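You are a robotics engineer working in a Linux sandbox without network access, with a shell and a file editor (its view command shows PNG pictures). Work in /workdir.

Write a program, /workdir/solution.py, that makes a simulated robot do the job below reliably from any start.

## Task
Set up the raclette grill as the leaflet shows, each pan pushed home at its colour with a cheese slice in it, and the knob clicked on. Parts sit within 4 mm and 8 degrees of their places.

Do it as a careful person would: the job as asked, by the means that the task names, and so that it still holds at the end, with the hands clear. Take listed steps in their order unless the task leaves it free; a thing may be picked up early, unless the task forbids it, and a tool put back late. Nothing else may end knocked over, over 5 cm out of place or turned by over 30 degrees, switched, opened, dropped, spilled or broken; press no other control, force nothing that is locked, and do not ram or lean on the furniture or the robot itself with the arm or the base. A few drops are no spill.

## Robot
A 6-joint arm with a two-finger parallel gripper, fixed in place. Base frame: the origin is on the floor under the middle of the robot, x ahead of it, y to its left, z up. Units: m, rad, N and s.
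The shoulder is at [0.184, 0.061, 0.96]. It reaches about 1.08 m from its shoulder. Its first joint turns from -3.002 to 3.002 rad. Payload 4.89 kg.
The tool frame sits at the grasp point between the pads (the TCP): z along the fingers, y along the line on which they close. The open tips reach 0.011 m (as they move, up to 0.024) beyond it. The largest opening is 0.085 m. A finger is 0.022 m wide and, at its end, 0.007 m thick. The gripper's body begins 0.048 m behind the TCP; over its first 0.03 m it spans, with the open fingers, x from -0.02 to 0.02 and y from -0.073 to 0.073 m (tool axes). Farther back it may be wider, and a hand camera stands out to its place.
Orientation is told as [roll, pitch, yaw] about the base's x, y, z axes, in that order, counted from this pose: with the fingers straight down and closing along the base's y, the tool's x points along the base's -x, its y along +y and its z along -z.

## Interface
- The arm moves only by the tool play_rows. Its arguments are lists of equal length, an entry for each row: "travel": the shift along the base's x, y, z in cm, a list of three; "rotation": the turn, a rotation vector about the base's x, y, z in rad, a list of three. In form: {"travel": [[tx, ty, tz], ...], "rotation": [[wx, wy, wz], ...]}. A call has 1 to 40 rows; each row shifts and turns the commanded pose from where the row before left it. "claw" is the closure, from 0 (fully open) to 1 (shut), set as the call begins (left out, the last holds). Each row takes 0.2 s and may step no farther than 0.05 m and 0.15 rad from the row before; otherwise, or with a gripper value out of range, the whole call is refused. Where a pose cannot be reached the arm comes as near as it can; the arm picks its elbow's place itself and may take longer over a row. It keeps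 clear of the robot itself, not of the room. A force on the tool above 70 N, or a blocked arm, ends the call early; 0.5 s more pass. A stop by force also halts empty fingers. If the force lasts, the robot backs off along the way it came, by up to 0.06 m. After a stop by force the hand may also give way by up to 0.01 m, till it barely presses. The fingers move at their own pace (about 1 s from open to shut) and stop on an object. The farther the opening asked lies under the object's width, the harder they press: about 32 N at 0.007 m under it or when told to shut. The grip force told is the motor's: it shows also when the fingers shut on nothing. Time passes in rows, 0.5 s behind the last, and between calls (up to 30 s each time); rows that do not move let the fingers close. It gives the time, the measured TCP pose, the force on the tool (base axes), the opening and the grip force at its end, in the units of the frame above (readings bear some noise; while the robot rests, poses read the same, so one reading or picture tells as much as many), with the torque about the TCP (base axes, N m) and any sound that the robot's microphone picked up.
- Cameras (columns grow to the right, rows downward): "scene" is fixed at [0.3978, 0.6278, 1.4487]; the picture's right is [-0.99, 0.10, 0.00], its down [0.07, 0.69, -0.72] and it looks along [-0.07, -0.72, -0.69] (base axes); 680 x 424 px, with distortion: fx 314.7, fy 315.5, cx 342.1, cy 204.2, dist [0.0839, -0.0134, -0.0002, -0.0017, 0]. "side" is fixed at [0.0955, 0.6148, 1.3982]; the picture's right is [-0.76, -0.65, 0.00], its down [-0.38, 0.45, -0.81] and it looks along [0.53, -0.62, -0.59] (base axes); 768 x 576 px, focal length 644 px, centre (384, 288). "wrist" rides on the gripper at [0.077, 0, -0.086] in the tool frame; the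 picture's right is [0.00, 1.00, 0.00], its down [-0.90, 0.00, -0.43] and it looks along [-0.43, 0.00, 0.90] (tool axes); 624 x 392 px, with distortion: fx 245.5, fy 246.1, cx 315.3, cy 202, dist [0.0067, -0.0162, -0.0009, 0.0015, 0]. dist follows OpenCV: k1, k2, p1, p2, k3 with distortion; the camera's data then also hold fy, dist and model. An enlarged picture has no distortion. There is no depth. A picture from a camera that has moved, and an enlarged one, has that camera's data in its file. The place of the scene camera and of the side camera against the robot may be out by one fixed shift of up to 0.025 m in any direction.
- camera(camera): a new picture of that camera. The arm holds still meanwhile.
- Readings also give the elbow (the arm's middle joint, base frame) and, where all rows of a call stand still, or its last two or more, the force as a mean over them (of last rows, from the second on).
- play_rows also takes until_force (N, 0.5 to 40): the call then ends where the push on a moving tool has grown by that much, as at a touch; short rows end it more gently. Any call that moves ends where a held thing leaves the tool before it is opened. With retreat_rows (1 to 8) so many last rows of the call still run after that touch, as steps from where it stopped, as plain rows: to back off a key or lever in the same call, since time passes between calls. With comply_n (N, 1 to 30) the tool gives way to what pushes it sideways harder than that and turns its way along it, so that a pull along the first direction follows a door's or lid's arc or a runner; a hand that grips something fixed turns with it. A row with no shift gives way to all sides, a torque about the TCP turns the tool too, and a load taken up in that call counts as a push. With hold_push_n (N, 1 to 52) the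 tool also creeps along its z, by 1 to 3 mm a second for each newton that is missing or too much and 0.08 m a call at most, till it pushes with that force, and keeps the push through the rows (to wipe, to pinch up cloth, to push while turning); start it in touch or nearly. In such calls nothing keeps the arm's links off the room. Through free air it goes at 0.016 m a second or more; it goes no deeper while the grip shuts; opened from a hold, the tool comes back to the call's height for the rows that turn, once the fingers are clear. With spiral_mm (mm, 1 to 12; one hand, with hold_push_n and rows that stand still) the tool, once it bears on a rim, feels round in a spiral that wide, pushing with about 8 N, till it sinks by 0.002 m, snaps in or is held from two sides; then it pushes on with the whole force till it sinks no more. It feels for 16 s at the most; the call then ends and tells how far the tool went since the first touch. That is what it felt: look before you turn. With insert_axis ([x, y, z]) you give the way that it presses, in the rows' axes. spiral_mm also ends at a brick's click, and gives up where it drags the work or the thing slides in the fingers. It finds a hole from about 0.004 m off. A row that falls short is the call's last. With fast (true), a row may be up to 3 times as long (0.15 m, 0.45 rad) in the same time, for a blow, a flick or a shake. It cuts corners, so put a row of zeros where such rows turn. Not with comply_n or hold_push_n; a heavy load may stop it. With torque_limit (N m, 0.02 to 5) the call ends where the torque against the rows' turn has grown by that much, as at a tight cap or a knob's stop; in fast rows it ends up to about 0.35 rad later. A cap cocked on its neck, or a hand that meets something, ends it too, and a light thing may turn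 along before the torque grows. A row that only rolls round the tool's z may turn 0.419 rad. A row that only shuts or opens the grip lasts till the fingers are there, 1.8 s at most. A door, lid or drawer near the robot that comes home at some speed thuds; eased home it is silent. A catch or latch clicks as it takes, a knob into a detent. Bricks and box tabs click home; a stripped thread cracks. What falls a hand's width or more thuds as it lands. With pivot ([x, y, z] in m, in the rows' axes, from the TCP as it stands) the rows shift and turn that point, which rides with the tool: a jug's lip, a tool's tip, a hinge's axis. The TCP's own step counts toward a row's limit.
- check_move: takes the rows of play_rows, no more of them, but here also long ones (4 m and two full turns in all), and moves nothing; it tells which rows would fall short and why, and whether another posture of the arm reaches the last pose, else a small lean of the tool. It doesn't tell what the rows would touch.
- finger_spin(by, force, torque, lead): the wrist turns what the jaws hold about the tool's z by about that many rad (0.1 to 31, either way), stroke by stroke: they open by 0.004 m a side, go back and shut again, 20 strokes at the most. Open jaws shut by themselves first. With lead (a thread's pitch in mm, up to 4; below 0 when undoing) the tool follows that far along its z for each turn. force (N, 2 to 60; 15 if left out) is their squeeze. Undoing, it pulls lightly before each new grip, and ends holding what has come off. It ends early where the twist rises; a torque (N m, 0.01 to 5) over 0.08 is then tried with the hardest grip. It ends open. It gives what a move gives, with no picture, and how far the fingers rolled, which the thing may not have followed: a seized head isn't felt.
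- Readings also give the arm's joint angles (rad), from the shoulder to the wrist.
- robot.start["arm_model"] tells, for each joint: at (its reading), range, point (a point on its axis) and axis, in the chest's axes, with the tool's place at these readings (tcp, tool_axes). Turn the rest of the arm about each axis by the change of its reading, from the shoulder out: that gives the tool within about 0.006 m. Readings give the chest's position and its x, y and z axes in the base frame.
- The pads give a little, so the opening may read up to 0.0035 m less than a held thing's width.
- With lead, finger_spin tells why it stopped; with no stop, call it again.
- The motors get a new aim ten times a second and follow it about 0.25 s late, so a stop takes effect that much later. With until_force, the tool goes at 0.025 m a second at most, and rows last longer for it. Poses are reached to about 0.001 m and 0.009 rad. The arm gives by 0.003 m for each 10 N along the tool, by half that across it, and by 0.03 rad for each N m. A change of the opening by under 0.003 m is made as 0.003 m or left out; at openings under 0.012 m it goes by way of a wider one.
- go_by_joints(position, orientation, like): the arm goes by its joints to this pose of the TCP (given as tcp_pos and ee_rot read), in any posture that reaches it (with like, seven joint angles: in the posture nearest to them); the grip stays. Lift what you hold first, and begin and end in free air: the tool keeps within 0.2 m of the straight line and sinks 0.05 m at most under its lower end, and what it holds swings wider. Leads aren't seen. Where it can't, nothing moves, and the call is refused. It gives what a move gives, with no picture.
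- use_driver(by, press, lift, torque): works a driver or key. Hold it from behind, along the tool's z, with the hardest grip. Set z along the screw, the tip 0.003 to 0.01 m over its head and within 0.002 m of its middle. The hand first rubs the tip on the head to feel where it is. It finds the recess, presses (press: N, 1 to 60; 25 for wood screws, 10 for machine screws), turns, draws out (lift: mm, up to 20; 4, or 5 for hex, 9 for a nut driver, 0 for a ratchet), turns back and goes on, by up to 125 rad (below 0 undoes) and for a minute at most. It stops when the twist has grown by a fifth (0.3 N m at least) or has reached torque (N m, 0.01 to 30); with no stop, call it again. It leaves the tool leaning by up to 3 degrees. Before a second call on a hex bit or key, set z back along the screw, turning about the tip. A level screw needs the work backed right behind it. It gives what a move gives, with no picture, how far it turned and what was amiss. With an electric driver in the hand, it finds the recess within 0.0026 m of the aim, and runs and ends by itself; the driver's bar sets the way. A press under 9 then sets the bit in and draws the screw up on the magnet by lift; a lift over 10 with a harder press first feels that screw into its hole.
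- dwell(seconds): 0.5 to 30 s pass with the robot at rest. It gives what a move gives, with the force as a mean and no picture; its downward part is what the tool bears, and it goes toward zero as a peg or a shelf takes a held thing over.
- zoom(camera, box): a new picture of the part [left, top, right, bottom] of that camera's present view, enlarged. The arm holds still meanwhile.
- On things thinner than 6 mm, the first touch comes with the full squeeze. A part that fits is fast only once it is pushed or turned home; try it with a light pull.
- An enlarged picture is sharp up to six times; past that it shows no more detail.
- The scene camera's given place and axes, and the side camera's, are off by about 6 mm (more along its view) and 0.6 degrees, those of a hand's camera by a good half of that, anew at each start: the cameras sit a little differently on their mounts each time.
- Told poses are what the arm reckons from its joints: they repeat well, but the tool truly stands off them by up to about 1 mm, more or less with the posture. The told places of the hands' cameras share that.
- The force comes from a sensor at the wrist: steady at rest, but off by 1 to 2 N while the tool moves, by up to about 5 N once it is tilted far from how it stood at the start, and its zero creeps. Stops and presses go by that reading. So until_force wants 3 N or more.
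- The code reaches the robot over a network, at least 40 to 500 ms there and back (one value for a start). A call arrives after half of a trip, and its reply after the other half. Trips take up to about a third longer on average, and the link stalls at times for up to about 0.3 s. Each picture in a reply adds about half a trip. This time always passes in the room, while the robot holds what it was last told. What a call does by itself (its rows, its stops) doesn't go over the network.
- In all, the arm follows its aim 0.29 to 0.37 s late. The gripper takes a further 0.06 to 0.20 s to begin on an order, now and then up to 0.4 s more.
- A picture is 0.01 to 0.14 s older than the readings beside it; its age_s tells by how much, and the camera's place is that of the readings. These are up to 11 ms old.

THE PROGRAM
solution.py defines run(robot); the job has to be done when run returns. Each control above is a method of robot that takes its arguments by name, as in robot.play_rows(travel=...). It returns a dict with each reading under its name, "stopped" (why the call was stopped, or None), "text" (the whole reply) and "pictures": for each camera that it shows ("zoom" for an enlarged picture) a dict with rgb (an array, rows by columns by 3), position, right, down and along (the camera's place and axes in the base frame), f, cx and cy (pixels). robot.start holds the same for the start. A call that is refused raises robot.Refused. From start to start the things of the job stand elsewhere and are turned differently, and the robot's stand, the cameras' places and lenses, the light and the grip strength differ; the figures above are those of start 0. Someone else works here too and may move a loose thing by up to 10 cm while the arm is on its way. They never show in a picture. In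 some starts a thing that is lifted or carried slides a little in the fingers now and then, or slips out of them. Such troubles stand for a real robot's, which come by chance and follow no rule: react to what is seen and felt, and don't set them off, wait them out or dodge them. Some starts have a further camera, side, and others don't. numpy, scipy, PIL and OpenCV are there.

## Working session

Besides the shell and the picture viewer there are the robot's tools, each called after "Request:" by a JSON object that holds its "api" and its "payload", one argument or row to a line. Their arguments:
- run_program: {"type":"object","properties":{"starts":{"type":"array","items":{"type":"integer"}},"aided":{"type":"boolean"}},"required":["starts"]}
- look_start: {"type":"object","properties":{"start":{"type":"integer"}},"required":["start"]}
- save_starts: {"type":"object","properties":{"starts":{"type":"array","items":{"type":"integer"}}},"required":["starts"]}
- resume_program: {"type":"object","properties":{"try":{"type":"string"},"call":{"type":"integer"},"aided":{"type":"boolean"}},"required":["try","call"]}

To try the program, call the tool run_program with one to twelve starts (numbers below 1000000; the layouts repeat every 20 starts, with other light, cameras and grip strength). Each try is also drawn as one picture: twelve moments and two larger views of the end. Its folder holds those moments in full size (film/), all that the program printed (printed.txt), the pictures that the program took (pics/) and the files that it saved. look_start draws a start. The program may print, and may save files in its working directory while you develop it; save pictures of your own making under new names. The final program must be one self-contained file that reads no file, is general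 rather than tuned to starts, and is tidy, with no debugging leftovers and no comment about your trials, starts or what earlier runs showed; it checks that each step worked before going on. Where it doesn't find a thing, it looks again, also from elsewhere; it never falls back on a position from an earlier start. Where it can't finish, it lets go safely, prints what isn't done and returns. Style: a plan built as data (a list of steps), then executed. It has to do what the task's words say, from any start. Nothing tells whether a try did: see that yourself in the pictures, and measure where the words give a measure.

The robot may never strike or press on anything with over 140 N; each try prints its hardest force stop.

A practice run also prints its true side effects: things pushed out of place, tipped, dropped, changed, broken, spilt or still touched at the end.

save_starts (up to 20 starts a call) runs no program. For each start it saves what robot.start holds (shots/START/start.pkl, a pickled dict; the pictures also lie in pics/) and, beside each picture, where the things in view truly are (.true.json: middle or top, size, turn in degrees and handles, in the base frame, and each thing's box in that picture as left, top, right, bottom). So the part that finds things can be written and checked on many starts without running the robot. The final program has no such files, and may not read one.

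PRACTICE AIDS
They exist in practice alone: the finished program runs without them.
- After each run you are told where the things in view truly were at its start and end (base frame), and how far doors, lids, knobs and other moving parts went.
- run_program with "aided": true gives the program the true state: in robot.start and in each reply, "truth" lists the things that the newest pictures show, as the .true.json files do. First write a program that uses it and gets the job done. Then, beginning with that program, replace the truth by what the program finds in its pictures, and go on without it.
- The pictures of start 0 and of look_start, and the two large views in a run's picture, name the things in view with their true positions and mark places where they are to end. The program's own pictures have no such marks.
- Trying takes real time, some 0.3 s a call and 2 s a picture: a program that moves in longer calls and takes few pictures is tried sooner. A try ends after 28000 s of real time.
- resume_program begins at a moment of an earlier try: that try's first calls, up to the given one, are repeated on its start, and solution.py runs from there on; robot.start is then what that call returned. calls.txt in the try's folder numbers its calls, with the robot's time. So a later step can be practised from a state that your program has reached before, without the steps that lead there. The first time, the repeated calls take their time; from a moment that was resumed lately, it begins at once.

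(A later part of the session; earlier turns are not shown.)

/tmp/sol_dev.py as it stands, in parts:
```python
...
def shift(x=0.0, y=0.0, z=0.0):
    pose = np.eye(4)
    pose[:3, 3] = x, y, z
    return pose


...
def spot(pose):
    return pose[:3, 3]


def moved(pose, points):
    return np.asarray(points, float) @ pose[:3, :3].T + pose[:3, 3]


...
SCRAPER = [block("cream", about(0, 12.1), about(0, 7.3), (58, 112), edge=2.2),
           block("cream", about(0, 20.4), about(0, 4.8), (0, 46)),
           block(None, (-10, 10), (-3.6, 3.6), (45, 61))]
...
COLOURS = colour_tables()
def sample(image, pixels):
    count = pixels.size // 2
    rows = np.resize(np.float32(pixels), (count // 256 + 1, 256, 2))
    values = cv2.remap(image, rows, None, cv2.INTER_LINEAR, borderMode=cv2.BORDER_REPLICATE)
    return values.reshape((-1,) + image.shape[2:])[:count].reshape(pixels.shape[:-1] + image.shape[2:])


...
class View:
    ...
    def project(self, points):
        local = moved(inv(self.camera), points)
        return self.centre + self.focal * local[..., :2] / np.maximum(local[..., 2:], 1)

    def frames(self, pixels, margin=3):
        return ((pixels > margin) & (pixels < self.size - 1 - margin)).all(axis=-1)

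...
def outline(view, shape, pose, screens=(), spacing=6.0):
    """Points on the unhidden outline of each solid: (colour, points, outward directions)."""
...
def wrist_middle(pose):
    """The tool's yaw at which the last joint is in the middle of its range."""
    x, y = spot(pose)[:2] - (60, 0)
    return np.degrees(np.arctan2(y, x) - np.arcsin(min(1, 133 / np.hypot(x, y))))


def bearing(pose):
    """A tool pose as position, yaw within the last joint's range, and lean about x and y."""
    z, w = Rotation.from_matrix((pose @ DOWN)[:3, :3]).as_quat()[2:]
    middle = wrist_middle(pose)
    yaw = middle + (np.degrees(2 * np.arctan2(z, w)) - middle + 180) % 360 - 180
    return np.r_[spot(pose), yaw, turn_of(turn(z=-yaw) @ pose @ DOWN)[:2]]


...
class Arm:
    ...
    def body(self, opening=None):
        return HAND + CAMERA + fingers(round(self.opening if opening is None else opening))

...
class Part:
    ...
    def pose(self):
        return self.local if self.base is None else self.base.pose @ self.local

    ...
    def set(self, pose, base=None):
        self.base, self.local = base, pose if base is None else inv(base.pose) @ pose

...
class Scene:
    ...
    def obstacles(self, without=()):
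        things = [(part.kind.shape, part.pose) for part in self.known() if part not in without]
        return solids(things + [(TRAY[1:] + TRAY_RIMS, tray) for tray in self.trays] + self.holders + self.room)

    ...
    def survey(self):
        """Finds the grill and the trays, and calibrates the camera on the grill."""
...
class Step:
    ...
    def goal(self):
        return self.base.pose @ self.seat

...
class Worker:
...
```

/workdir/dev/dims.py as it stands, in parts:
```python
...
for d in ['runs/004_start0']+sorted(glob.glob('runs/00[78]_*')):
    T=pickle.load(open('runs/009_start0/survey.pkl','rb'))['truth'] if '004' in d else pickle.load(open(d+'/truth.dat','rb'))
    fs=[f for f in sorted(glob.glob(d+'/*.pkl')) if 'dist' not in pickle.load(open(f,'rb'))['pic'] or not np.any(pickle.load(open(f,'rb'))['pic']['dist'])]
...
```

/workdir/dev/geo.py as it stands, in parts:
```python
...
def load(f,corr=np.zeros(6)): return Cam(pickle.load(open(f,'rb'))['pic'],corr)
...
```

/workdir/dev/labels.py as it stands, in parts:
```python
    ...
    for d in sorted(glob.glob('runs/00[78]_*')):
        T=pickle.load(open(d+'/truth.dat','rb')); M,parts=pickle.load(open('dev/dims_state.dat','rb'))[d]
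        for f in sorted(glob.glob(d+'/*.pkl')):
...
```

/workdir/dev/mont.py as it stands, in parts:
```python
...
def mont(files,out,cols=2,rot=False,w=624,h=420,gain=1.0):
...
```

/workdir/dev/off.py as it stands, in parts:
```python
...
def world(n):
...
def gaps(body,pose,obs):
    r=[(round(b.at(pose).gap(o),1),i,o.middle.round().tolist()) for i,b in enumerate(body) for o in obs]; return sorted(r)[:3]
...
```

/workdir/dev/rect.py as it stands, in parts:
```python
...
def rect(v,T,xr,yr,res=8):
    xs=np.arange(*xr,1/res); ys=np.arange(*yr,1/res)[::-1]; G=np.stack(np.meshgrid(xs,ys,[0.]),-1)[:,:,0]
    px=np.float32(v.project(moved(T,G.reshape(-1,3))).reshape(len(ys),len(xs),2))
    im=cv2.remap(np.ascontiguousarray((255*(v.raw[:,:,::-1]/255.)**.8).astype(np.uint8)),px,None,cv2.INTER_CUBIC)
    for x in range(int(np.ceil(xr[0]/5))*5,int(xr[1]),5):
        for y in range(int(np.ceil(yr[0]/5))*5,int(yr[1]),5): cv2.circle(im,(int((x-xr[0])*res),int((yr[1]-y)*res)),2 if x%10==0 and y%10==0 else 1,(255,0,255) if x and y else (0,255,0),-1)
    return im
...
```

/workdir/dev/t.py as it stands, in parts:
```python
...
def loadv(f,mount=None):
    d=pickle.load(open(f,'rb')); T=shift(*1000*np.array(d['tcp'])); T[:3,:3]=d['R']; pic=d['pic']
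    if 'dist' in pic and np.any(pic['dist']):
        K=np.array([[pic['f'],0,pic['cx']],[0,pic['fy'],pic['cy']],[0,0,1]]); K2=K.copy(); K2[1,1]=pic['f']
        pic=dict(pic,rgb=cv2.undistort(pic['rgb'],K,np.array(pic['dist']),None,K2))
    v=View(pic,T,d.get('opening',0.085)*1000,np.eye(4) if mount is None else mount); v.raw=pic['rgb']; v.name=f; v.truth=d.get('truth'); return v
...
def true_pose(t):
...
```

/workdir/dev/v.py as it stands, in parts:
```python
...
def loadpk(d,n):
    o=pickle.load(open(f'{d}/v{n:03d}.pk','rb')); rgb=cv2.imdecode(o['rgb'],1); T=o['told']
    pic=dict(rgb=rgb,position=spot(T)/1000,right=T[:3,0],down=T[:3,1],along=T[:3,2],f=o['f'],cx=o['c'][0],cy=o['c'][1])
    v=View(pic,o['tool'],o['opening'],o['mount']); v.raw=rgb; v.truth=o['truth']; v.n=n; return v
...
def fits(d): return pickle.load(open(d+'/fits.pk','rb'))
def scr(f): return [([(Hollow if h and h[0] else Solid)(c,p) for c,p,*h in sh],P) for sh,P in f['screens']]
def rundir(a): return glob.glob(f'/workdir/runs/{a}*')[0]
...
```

View /workdir/v/a.png

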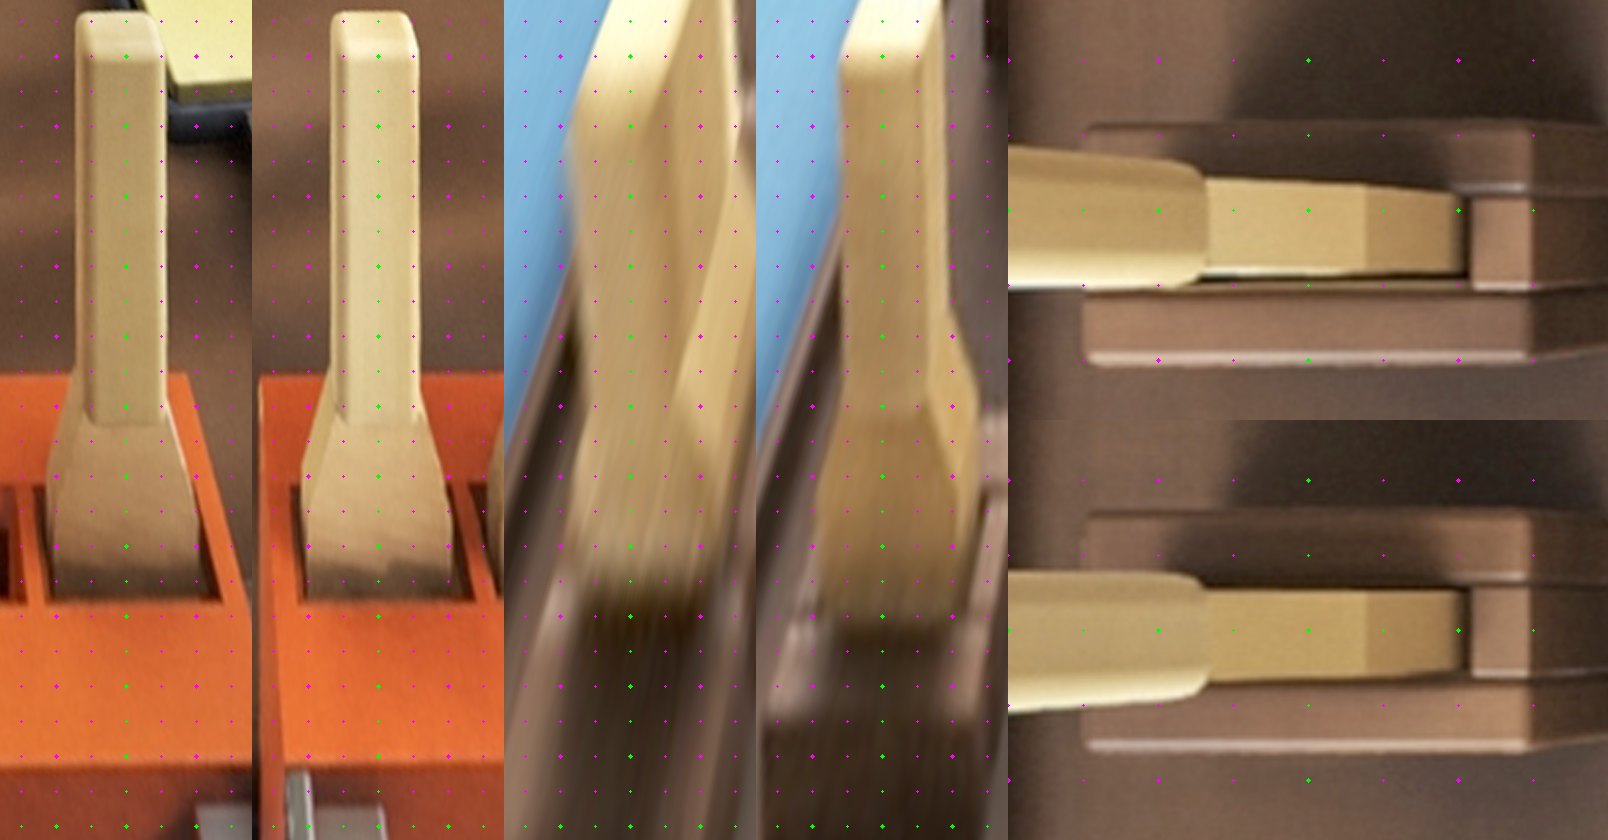

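```bash
cd /workdir/dev; cat > /tmp/a.py <<'E'
from v import *
from scipy.cluster.vq import kmeans2
W=[]
for r in ('017_start6','017_start0','015_start0'):
    d=rundir(r)
    try: F=fits(d)
    except Exception: continue
    for f in F:
        if f['name']=='scraper' and f['sup']>0.33 and f['who'] in('fetch','study','in_hand'):
            for n in f['v']:
                v=loadpk(d,n)
                if len(f['screens'][0][0][0])<2: continue
                c,p,o=outline(v,SCRAPER,f['pose'],[v.hand,*scr(f)]); px=v.project(p-1.5*o); W.append(sample(v.rgb,px[v.frames(px)]))
W=np.vstack(W); print(len(W))
def lk(X,c): r,g,b=(np.uint8(X)//4).T; return COLOURS[c][r,g,b]
print('wood mean',lk(W,'cream').mean(),'tray',lk(W,'tray').mean(),'orange',lk(W,'orange').mean(),'grey',lk(W,'grey').mean())
B=W[lk(W,'cream')<0.5]; m,l=kmeans2(np.log(B+12)@np.array([[1,-1,0],[0,1,-1],[.07,.07,.07]]).T,9,minit='++',seed=1)
for i in range(9): x=np.median(B[l==i],0); print('%02x%02x%02x'%tuple(int(a) for a in x),(l==i).sum(),m[i],{c:round(float(lk(x[None],c)[0]),2) for c in('cream','tray','orange','grey')})
data=pickle.load(open('colours.dat','rb')); X={}
for D in data.values():
    for c,x in D.items(): X.setdefault(c,[]).append(x)
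for c in ('wood','tray','cheese','orange'):
    m=np.vstack(X[c]); g=m[:,2]-(m[:,0]-m[:,1])/3; rgb=np.clip(np.exp(np.c_[g+m[:,0],g,g-m[:,1]])-12,0,255); print(c,np.percentile(m,[5,25,50,75,95],axis=0).T.round(2).tolist(),lk(rgb,'cream').mean(),lk(rgb,'tray').mean())
    X[c]=rgb
pickle.dump((W,X['wood'],X['tray'],X['orange']),open('/tmp/w.pk','wb'))
E
PYTHONPATH=$PYTHONPATH:/workdir/dev python /tmp/a.py
```

```text
2651
wood mean 0.5089733 tray 0.30699754 orange 0.03679664 grey 0.09887347
fefefe 251 [-0.01  0.01  1.17] {'cream': 0.33, 'tray': 0.0, 'orange': 0.01, 'grey': 0.64}
4f2f1c 19 [0.48 0.35 0.84] {'cream': 0.01, 'tray': 0.95, 'orange': 0.04, 'grey': 0.0}
a67c4e 418 [0.26 0.41 1.01] {'cream': 0.39, 'tray': 0.58, 'orange': 0.03, 'grey': 0.0}
925b33 124 [0.41 0.48 0.96] {'cream': 0.09, 'tray': 0.84, 'orange': 0.07, 'grey': 0.0}
b58e6e 73 [0.2  0.26 1.06] {'cream': 0.1, 'tray': 0.82, 'orange': 0.07, 'grey': 0.0}
8e623a 355 [0.32 0.46 0.98] {'cream': 0.2, 'tray': 0.72, 'orange': 0.08, 'grey': 0.0}
130301 5 [ 0.59 -0.    0.65] {'cream': 0.0, 'tray': 0.01, 'orange': 0.67, 'grey': 0.0}
a0c6e3 113 [-0.22 -0.13  1.12] {'cream': 0.0, 'tray': 0.0, 'orange': 0.0, 'grey': 0.0}
958a8c 33 [0.06 0.04 1.06] {'cream': 0.0, 'tray': 0.05, 'orange': 0.0, 'grey': 0.94}
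wood [[-0.0, 0.0, 0.09, 0.2, 0.33], [0.0, 0.08, 0.26, 0.42, 0.52], [4.77, 5.11, 5.41, 5.54, 5.58]] 0.6786668 0.15876731
tray [[0.21, 0.3, 0.35, 0.39, 0.44], [0.16, 0.27, 0.33, 0.38, 0.45], [3.57, 4.06, 4.4, 4.8, 5.09]] 0.06191318 0.82523143
cheese [[0.0, 0.03, 0.08, 0.14, 0.24], [0.21, 0.36, 0.46, 0.59, 0.77], [4.67, 5.12, 5.3, 5.42, 5.51]] 0.94202673 0.025733324
orange [[0.34, 0.64, 0.82, 0.92, 1.04], [0.23, 0.42, 0.56, 0.7, 0.83], [3.77, 4.09, 4.48, 4.82, 5.09]] 0.018492622 0.022840397
```

```bash
cd /workdir/dev; cat > /tmp/a.py <<'E'
from rect import *
d=rundir('017_start6'); F=fits(d); ims=[]
for nm in ('pancake','ribbed'):
    f=[f for f in F if f['name']==nm and f['who']=='fetch'][0]; v=loadpk(d,f['v'][0])
    ims.append(rect(v,f['pose']@shift(z=4.1),(-72,72),(-57,57),6.5))
cv2.imwrite('/workdir/v/a.png',np.hstack(ims))
E
PYTHONPATH=$PYTHONPATH:/workdir/dev python /tmp/a.py;  grep -v '^$' ../runs/017_start0/printed.txt | grep "study pancake\|study ribbed" | tail -12 | cut -c1-150
```

```text
    fit study ribbed v[107, 108] sup 0.53 d [-0.4 -4.6 -2.2] [0.  0.  1.7] err [-0.1  0.   2.2] yaw -0.1 tilt 0.6/0
    fit study ribbed v[121, 122] sup 0.47->0.55#5 d [ 0.1 -4.5 -4.6] [-0.9 -0.1  1.7] err [-0.2 -0.3  0.7] yaw -0.3 tilt 0.2/0
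    fit study ribbed v[131, 132] sup 0.54 d [ 0.1 -4.2 -2.7] [0.  0.  1.9] err [-0.4 -0.4  2.7] yaw 0.8 tilt 0.5/0
    fit study ribbed v[145, 146] sup 0.56 d [-1.3 -0.1 -2.7] [0.  0.  1.3] err [ 0.2 -0.7  2.7] yaw 0.4 tilt 0.8/0
    fit study ribbed v[157, 158] sup 0.57 d [ 0.3 -3.4 -1.9] [-0.  -0.   2.3] err [-0.4 -0.4  2. ] yaw 0.7 tilt 0.8/0
    fit study pancake v[172, 173] sup 0.45->0.54#2 d [-0.6 -1.8  1.6] [ 2.1 -2.1  1. ] err [-1.9 -1.   2.4] yaw 1.3 tilt 3.0/0
    fit study pancake v[176, 177] sup 0.43->0.46#3 d [0.5 0.2 0.3] [-0.4  0.2 -1.7] err [-0.3 -0.7  2.7] yaw 1.7 tilt 2.6/0
    fit study pancake v[186, 187] sup 0.38->0.51#2 d [-0.1 -1.1  2.4] [ 1.8 -1.1 -0.2] err [-0.7 -0.5  3. ] yaw 0.4 tilt 2.2/0
```

View /workdir/v/a.png

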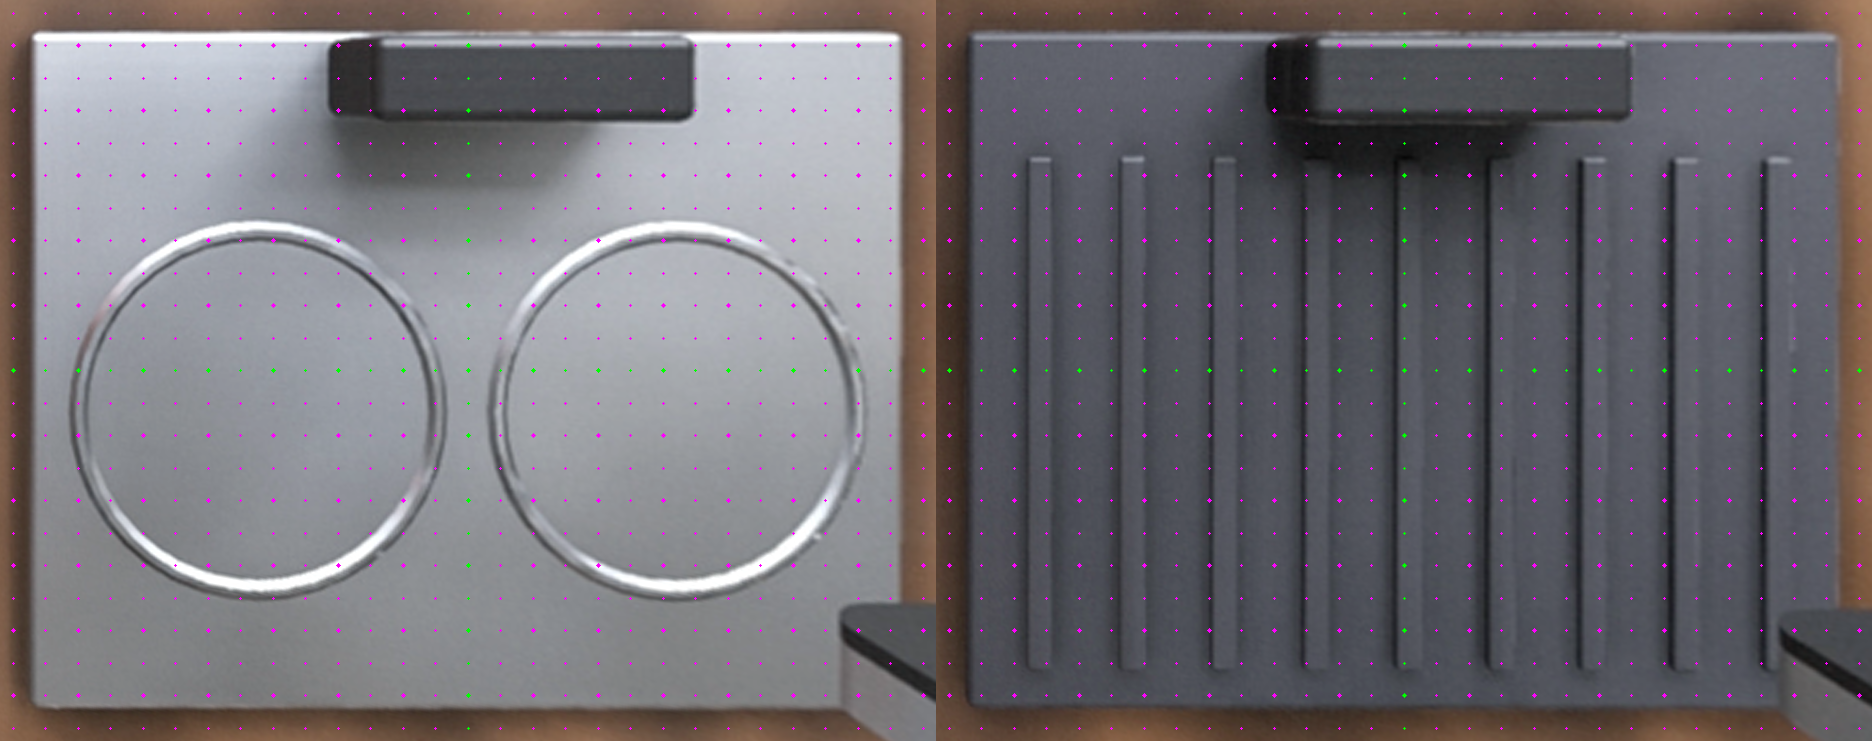

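```bash
cd /workdir/dev; cat > /tmp/a.py <<'E'
from off import *
sc,plan=world(6); w=Worker(sc)
s=plan[0]; s.part.set(s.goal,s.base); step=plan[1]
for dz in (0,-.5,.5):
  for dx in (0,1,-1):
    P=step.part.pose; step.part.set(shift(dx,0,dz)@P); g=step.part.kind.grasps[0]
    print(dx,dz,'pick',gaps(sc.arm.body(g.width+16),step.part.pose@g.tool,sc.obstacles())[:2],'put',gaps(sc.arm.body(g.width+6),step.goal@g.tool,sc.obstacles([step.part,s.part]))[:2])
    step.part.set(P)
print(bearing(step.part.pose@g.tool),bearing(step.goal@g.tool),wrist_middle(step.part.pose@g.tool))
E
PYTHONPATH=$PYTHONPATH:/workdir/dev python /tmp/a.py; awk '$2>140 && $2<147' ../runs/017_start6/calls.txt
```

```text
0 0 pick [(np.float64(-5.3), 2, [958.0, 48.0, 900.0]), (np.float64(-2.2), 0, [958.0, 48.0, 900.0])] put [(np.float64(3.1), 4, [626.0, 42.0, 812.0]), (np.float64(3.1), 4, [679.0, -112.0, 782.0])]
1 0 pick [(np.float64(-6.2), 2, [958.0, 48.0, 900.0]), (np.float64(-2.2), 0, [958.0, 48.0, 900.0])] put [(np.float64(3.1), 4, [626.0, 42.0, 812.0]), (np.float64(3.1), 4, [679.0, -112.0, 782.0])]
-1 0 pick [(np.float64(-4.3), 2, [958.0, 48.0, 900.0]), (np.float64(-2.2), 0, [958.0, 48.0, 900.0])] put [(np.float64(3.1), 4, [626.0, 42.0, 812.0]), (np.float64(3.1), 4, [679.0, -112.0, 782.0])]
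0 -0.5 pick [(np.float64(-5.5), 2, [958.0, 48.0, 900.0]), (np.float64(-2.2), 0, [958.0, 48.0, 900.0])] put [(np.float64(3.1), 4, [626.0, 42.0, 812.0]), (np.float64(3.1), 4, [679.0, -112.0, 782.0])]
1 -0.5 pick [(np.float64(-6.4), 2, [958.0, 48.0, 900.0]), (np.float64(-2.2), 0, [958.0, 48.0, 900.0])] put [(np.float64(3.1), 4, [626.0, 42.0, 812.0]), (np.float64(3.1), 4, [679.0, -112.0, 782.0])]
-1 -0.5 pick [(np.float64(-4.5), 2, [958.0, 48.0, 900.0]), (np.float64(-2.2), 0, [958.0, 48.0, 900.0])] put [(np.float64(3.1), 4, [626.0, 42.0, 812.0]), (np.float64(3.1), 4, [679.0, -112.0, 782.0])]
0 0.5 pick [(np.float64(-5.1), 2, [958.0, 48.0, 900.0]), (np.float64(-2.2), 0, [958.0, 48.0, 900.0])] put [(np.float64(3.1), 4, [626.0, 42.0, 812.0]), (np.float64(3.1), 4, [679.0, -112.0, 782.0])]
1 0.5 pick [(np.float64(-6.0), 2, [958.0, 48.0, 900.0]), (np.float64(-2.2), 0, [958.0, 48.0, 900.0])] put [(np.float64(3.1), 4, [626.0, 42.0, 812.0]), (np.float64(3.1), 4, [679.0, -112.0, 782.0])]
-1 0.5 pick [(np.float64(-4.2), 2, [958.0, 48.0, 900.0]), (np.float64(-2.2), 0, [958.0, 48.0, 900.0])] put [(np.float64(3.1), 4, [626.0, 42.0, 812.0]), (np.float64(3.1), 4, [679.0, -112.0, 782.0])]
[817.   274.91 774.69  90.     0.    14.  ] [592.73 -61.97 788.69   1.     0.    14.  ] 10.453181551943262
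68 141.3 s dwell
69 141.6 s zoom
70 144.1 s play_rows
71 144.5 s check_move
```

```bash
cd /workdir/dev; cat > /tmp/a.py <<'E'
from rect import *
ims=[]
for d in sorted(glob.glob('/workdir/runs/00[78]_*'))+['/workdir/runs/017_start6','/workdir/runs/017_start0']:
    if '017' in d: v=loadpk(d,1); G=fits(d)[0]['pose']
    else:
        v=loadv(d+'/survey.pkl'); G=[true_pose(t)[2] for t in pickle.load(open(d+'/truth.dat','rb')) if 'grill' in t['name']][0]
    xs=np.arange(-560,560,2.); ys=np.arange(-200,420,2.)[::-1]; P=np.stack(np.meshgrid(xs,ys,[0.]),-1)[:,:,0]
    px=np.float32(v.project(moved(G,P.reshape(-1,3))).reshape(len(ys),len(xs),2)); im=cv2.remap(np.ascontiguousarray(v.raw[:,:,::-1]),px,None,cv2.INTER_CUBIC)
    for x in range(-500,501,100):
        for y in range(-200,401,50): cv2.circle(im,((x+560)//2,(420-y)//2),1 if y%100 else 2,(255,0,255) if x and y else (0,255,0),-1)
    cv2.putText(im,d[-8:]+' %d %d'%tuple(spot(G)[:2]),(4,300),0,.5,(0,255,255),1); ims.append(im)
mont(ims[:9],'/workdir/v/a.png',3,w=560,h=310)
E
PYTHONPATH=$PYTHONPATH:/workdir/dev python /tmp/a.py
```

```text
(no output)
```

View /workdir/v/a.png

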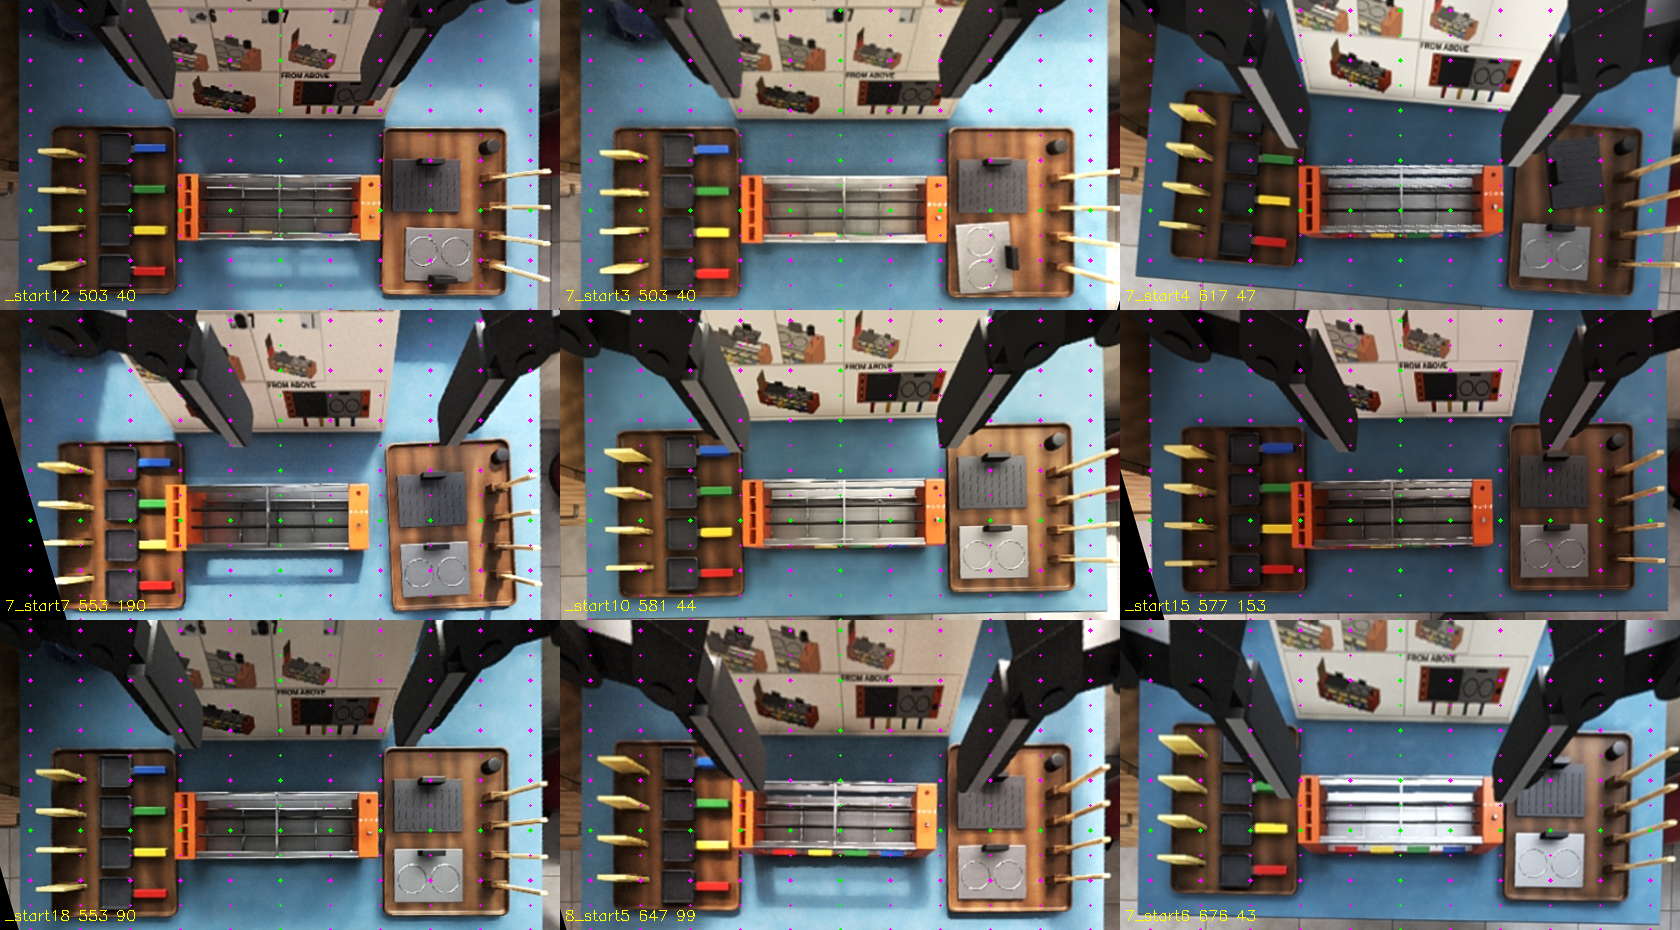

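```bash
cd /workdir/dev; awk '$2>236 && $2<266' ../runs/017_start6/calls.txt | tr '\n' ';'; cat > /tmp/a.py <<'E'
from off import *
sc,plan=world(6); w=Worker(sc)
s=plan[0]; s.part.set(s.goal,s.base); step=plan[2]; k=step.part.kind; g=k.grasps[0]
for e in k.endings:
    put=step.goal@e@g.tool
    print(bearing(put).round(),[gaps(sc.arm.body(47),shift(z=z)@put,sc.obstacles([step.part]))[0] for z in (0,35,70)])
E
PYTHONPATH=$PYTHONPATH:/workdir/dev python /tmp/a.py
```

```text
116 236.4 s check_move;117 236.7 s check_move;118 240.7 s play_rows;119 242.3 s dwell;120 242.6 s zoom;121 244.5 s play_rows;122 245.9 s play_rows;123 248.5 s play_rows;124 250.3 s play_rows;125 251.8 s play_rows;126 254.4 s play_rows;127 254.8 s check_move;128 255.1 s check_move;129 256.7 s dwell;130 257.0 s zoom;131 261.4 s play_rows;132 263.0 s play_rows;133 265.0 s play_rows;[738. 378. 788.  90.   0.  35.] [(np.float64(6.5), 3, [738.0, 359.0, 752.0]), (np.float64(41.5), 3, [738.0, 359.0, 752.0]), (np.float64(66.2), 5, [663.0, 447.0, 771.0])]
[719. 359. 788. 180.  -0.  35.] [(np.float64(6.5), 3, [738.0, 359.0, 752.0]), (np.float64(39.1), 5, [738.0, 287.0, 758.0]), (np.float64(67.9), 3, [663.0, 447.0, 771.0])]
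[738. 340. 788. -90.   0.  35.] [(np.float64(6.5), 3, [738.0, 359.0, 752.0]), (np.float64(19.1), 6, [958.0, 48.0, 900.0]), (np.float64(31.4), 6, [958.0, 48.0, 900.0])]
[757. 359. 788.  -0.   0.  35.] [(np.float64(6.5), 3, [738.0, 359.0, 752.0]), (np.float64(30.4), 4, [958.0, 48.0, 900.0]), (np.float64(30.4), 4, [958.0, 48.0, 900.0])]
```

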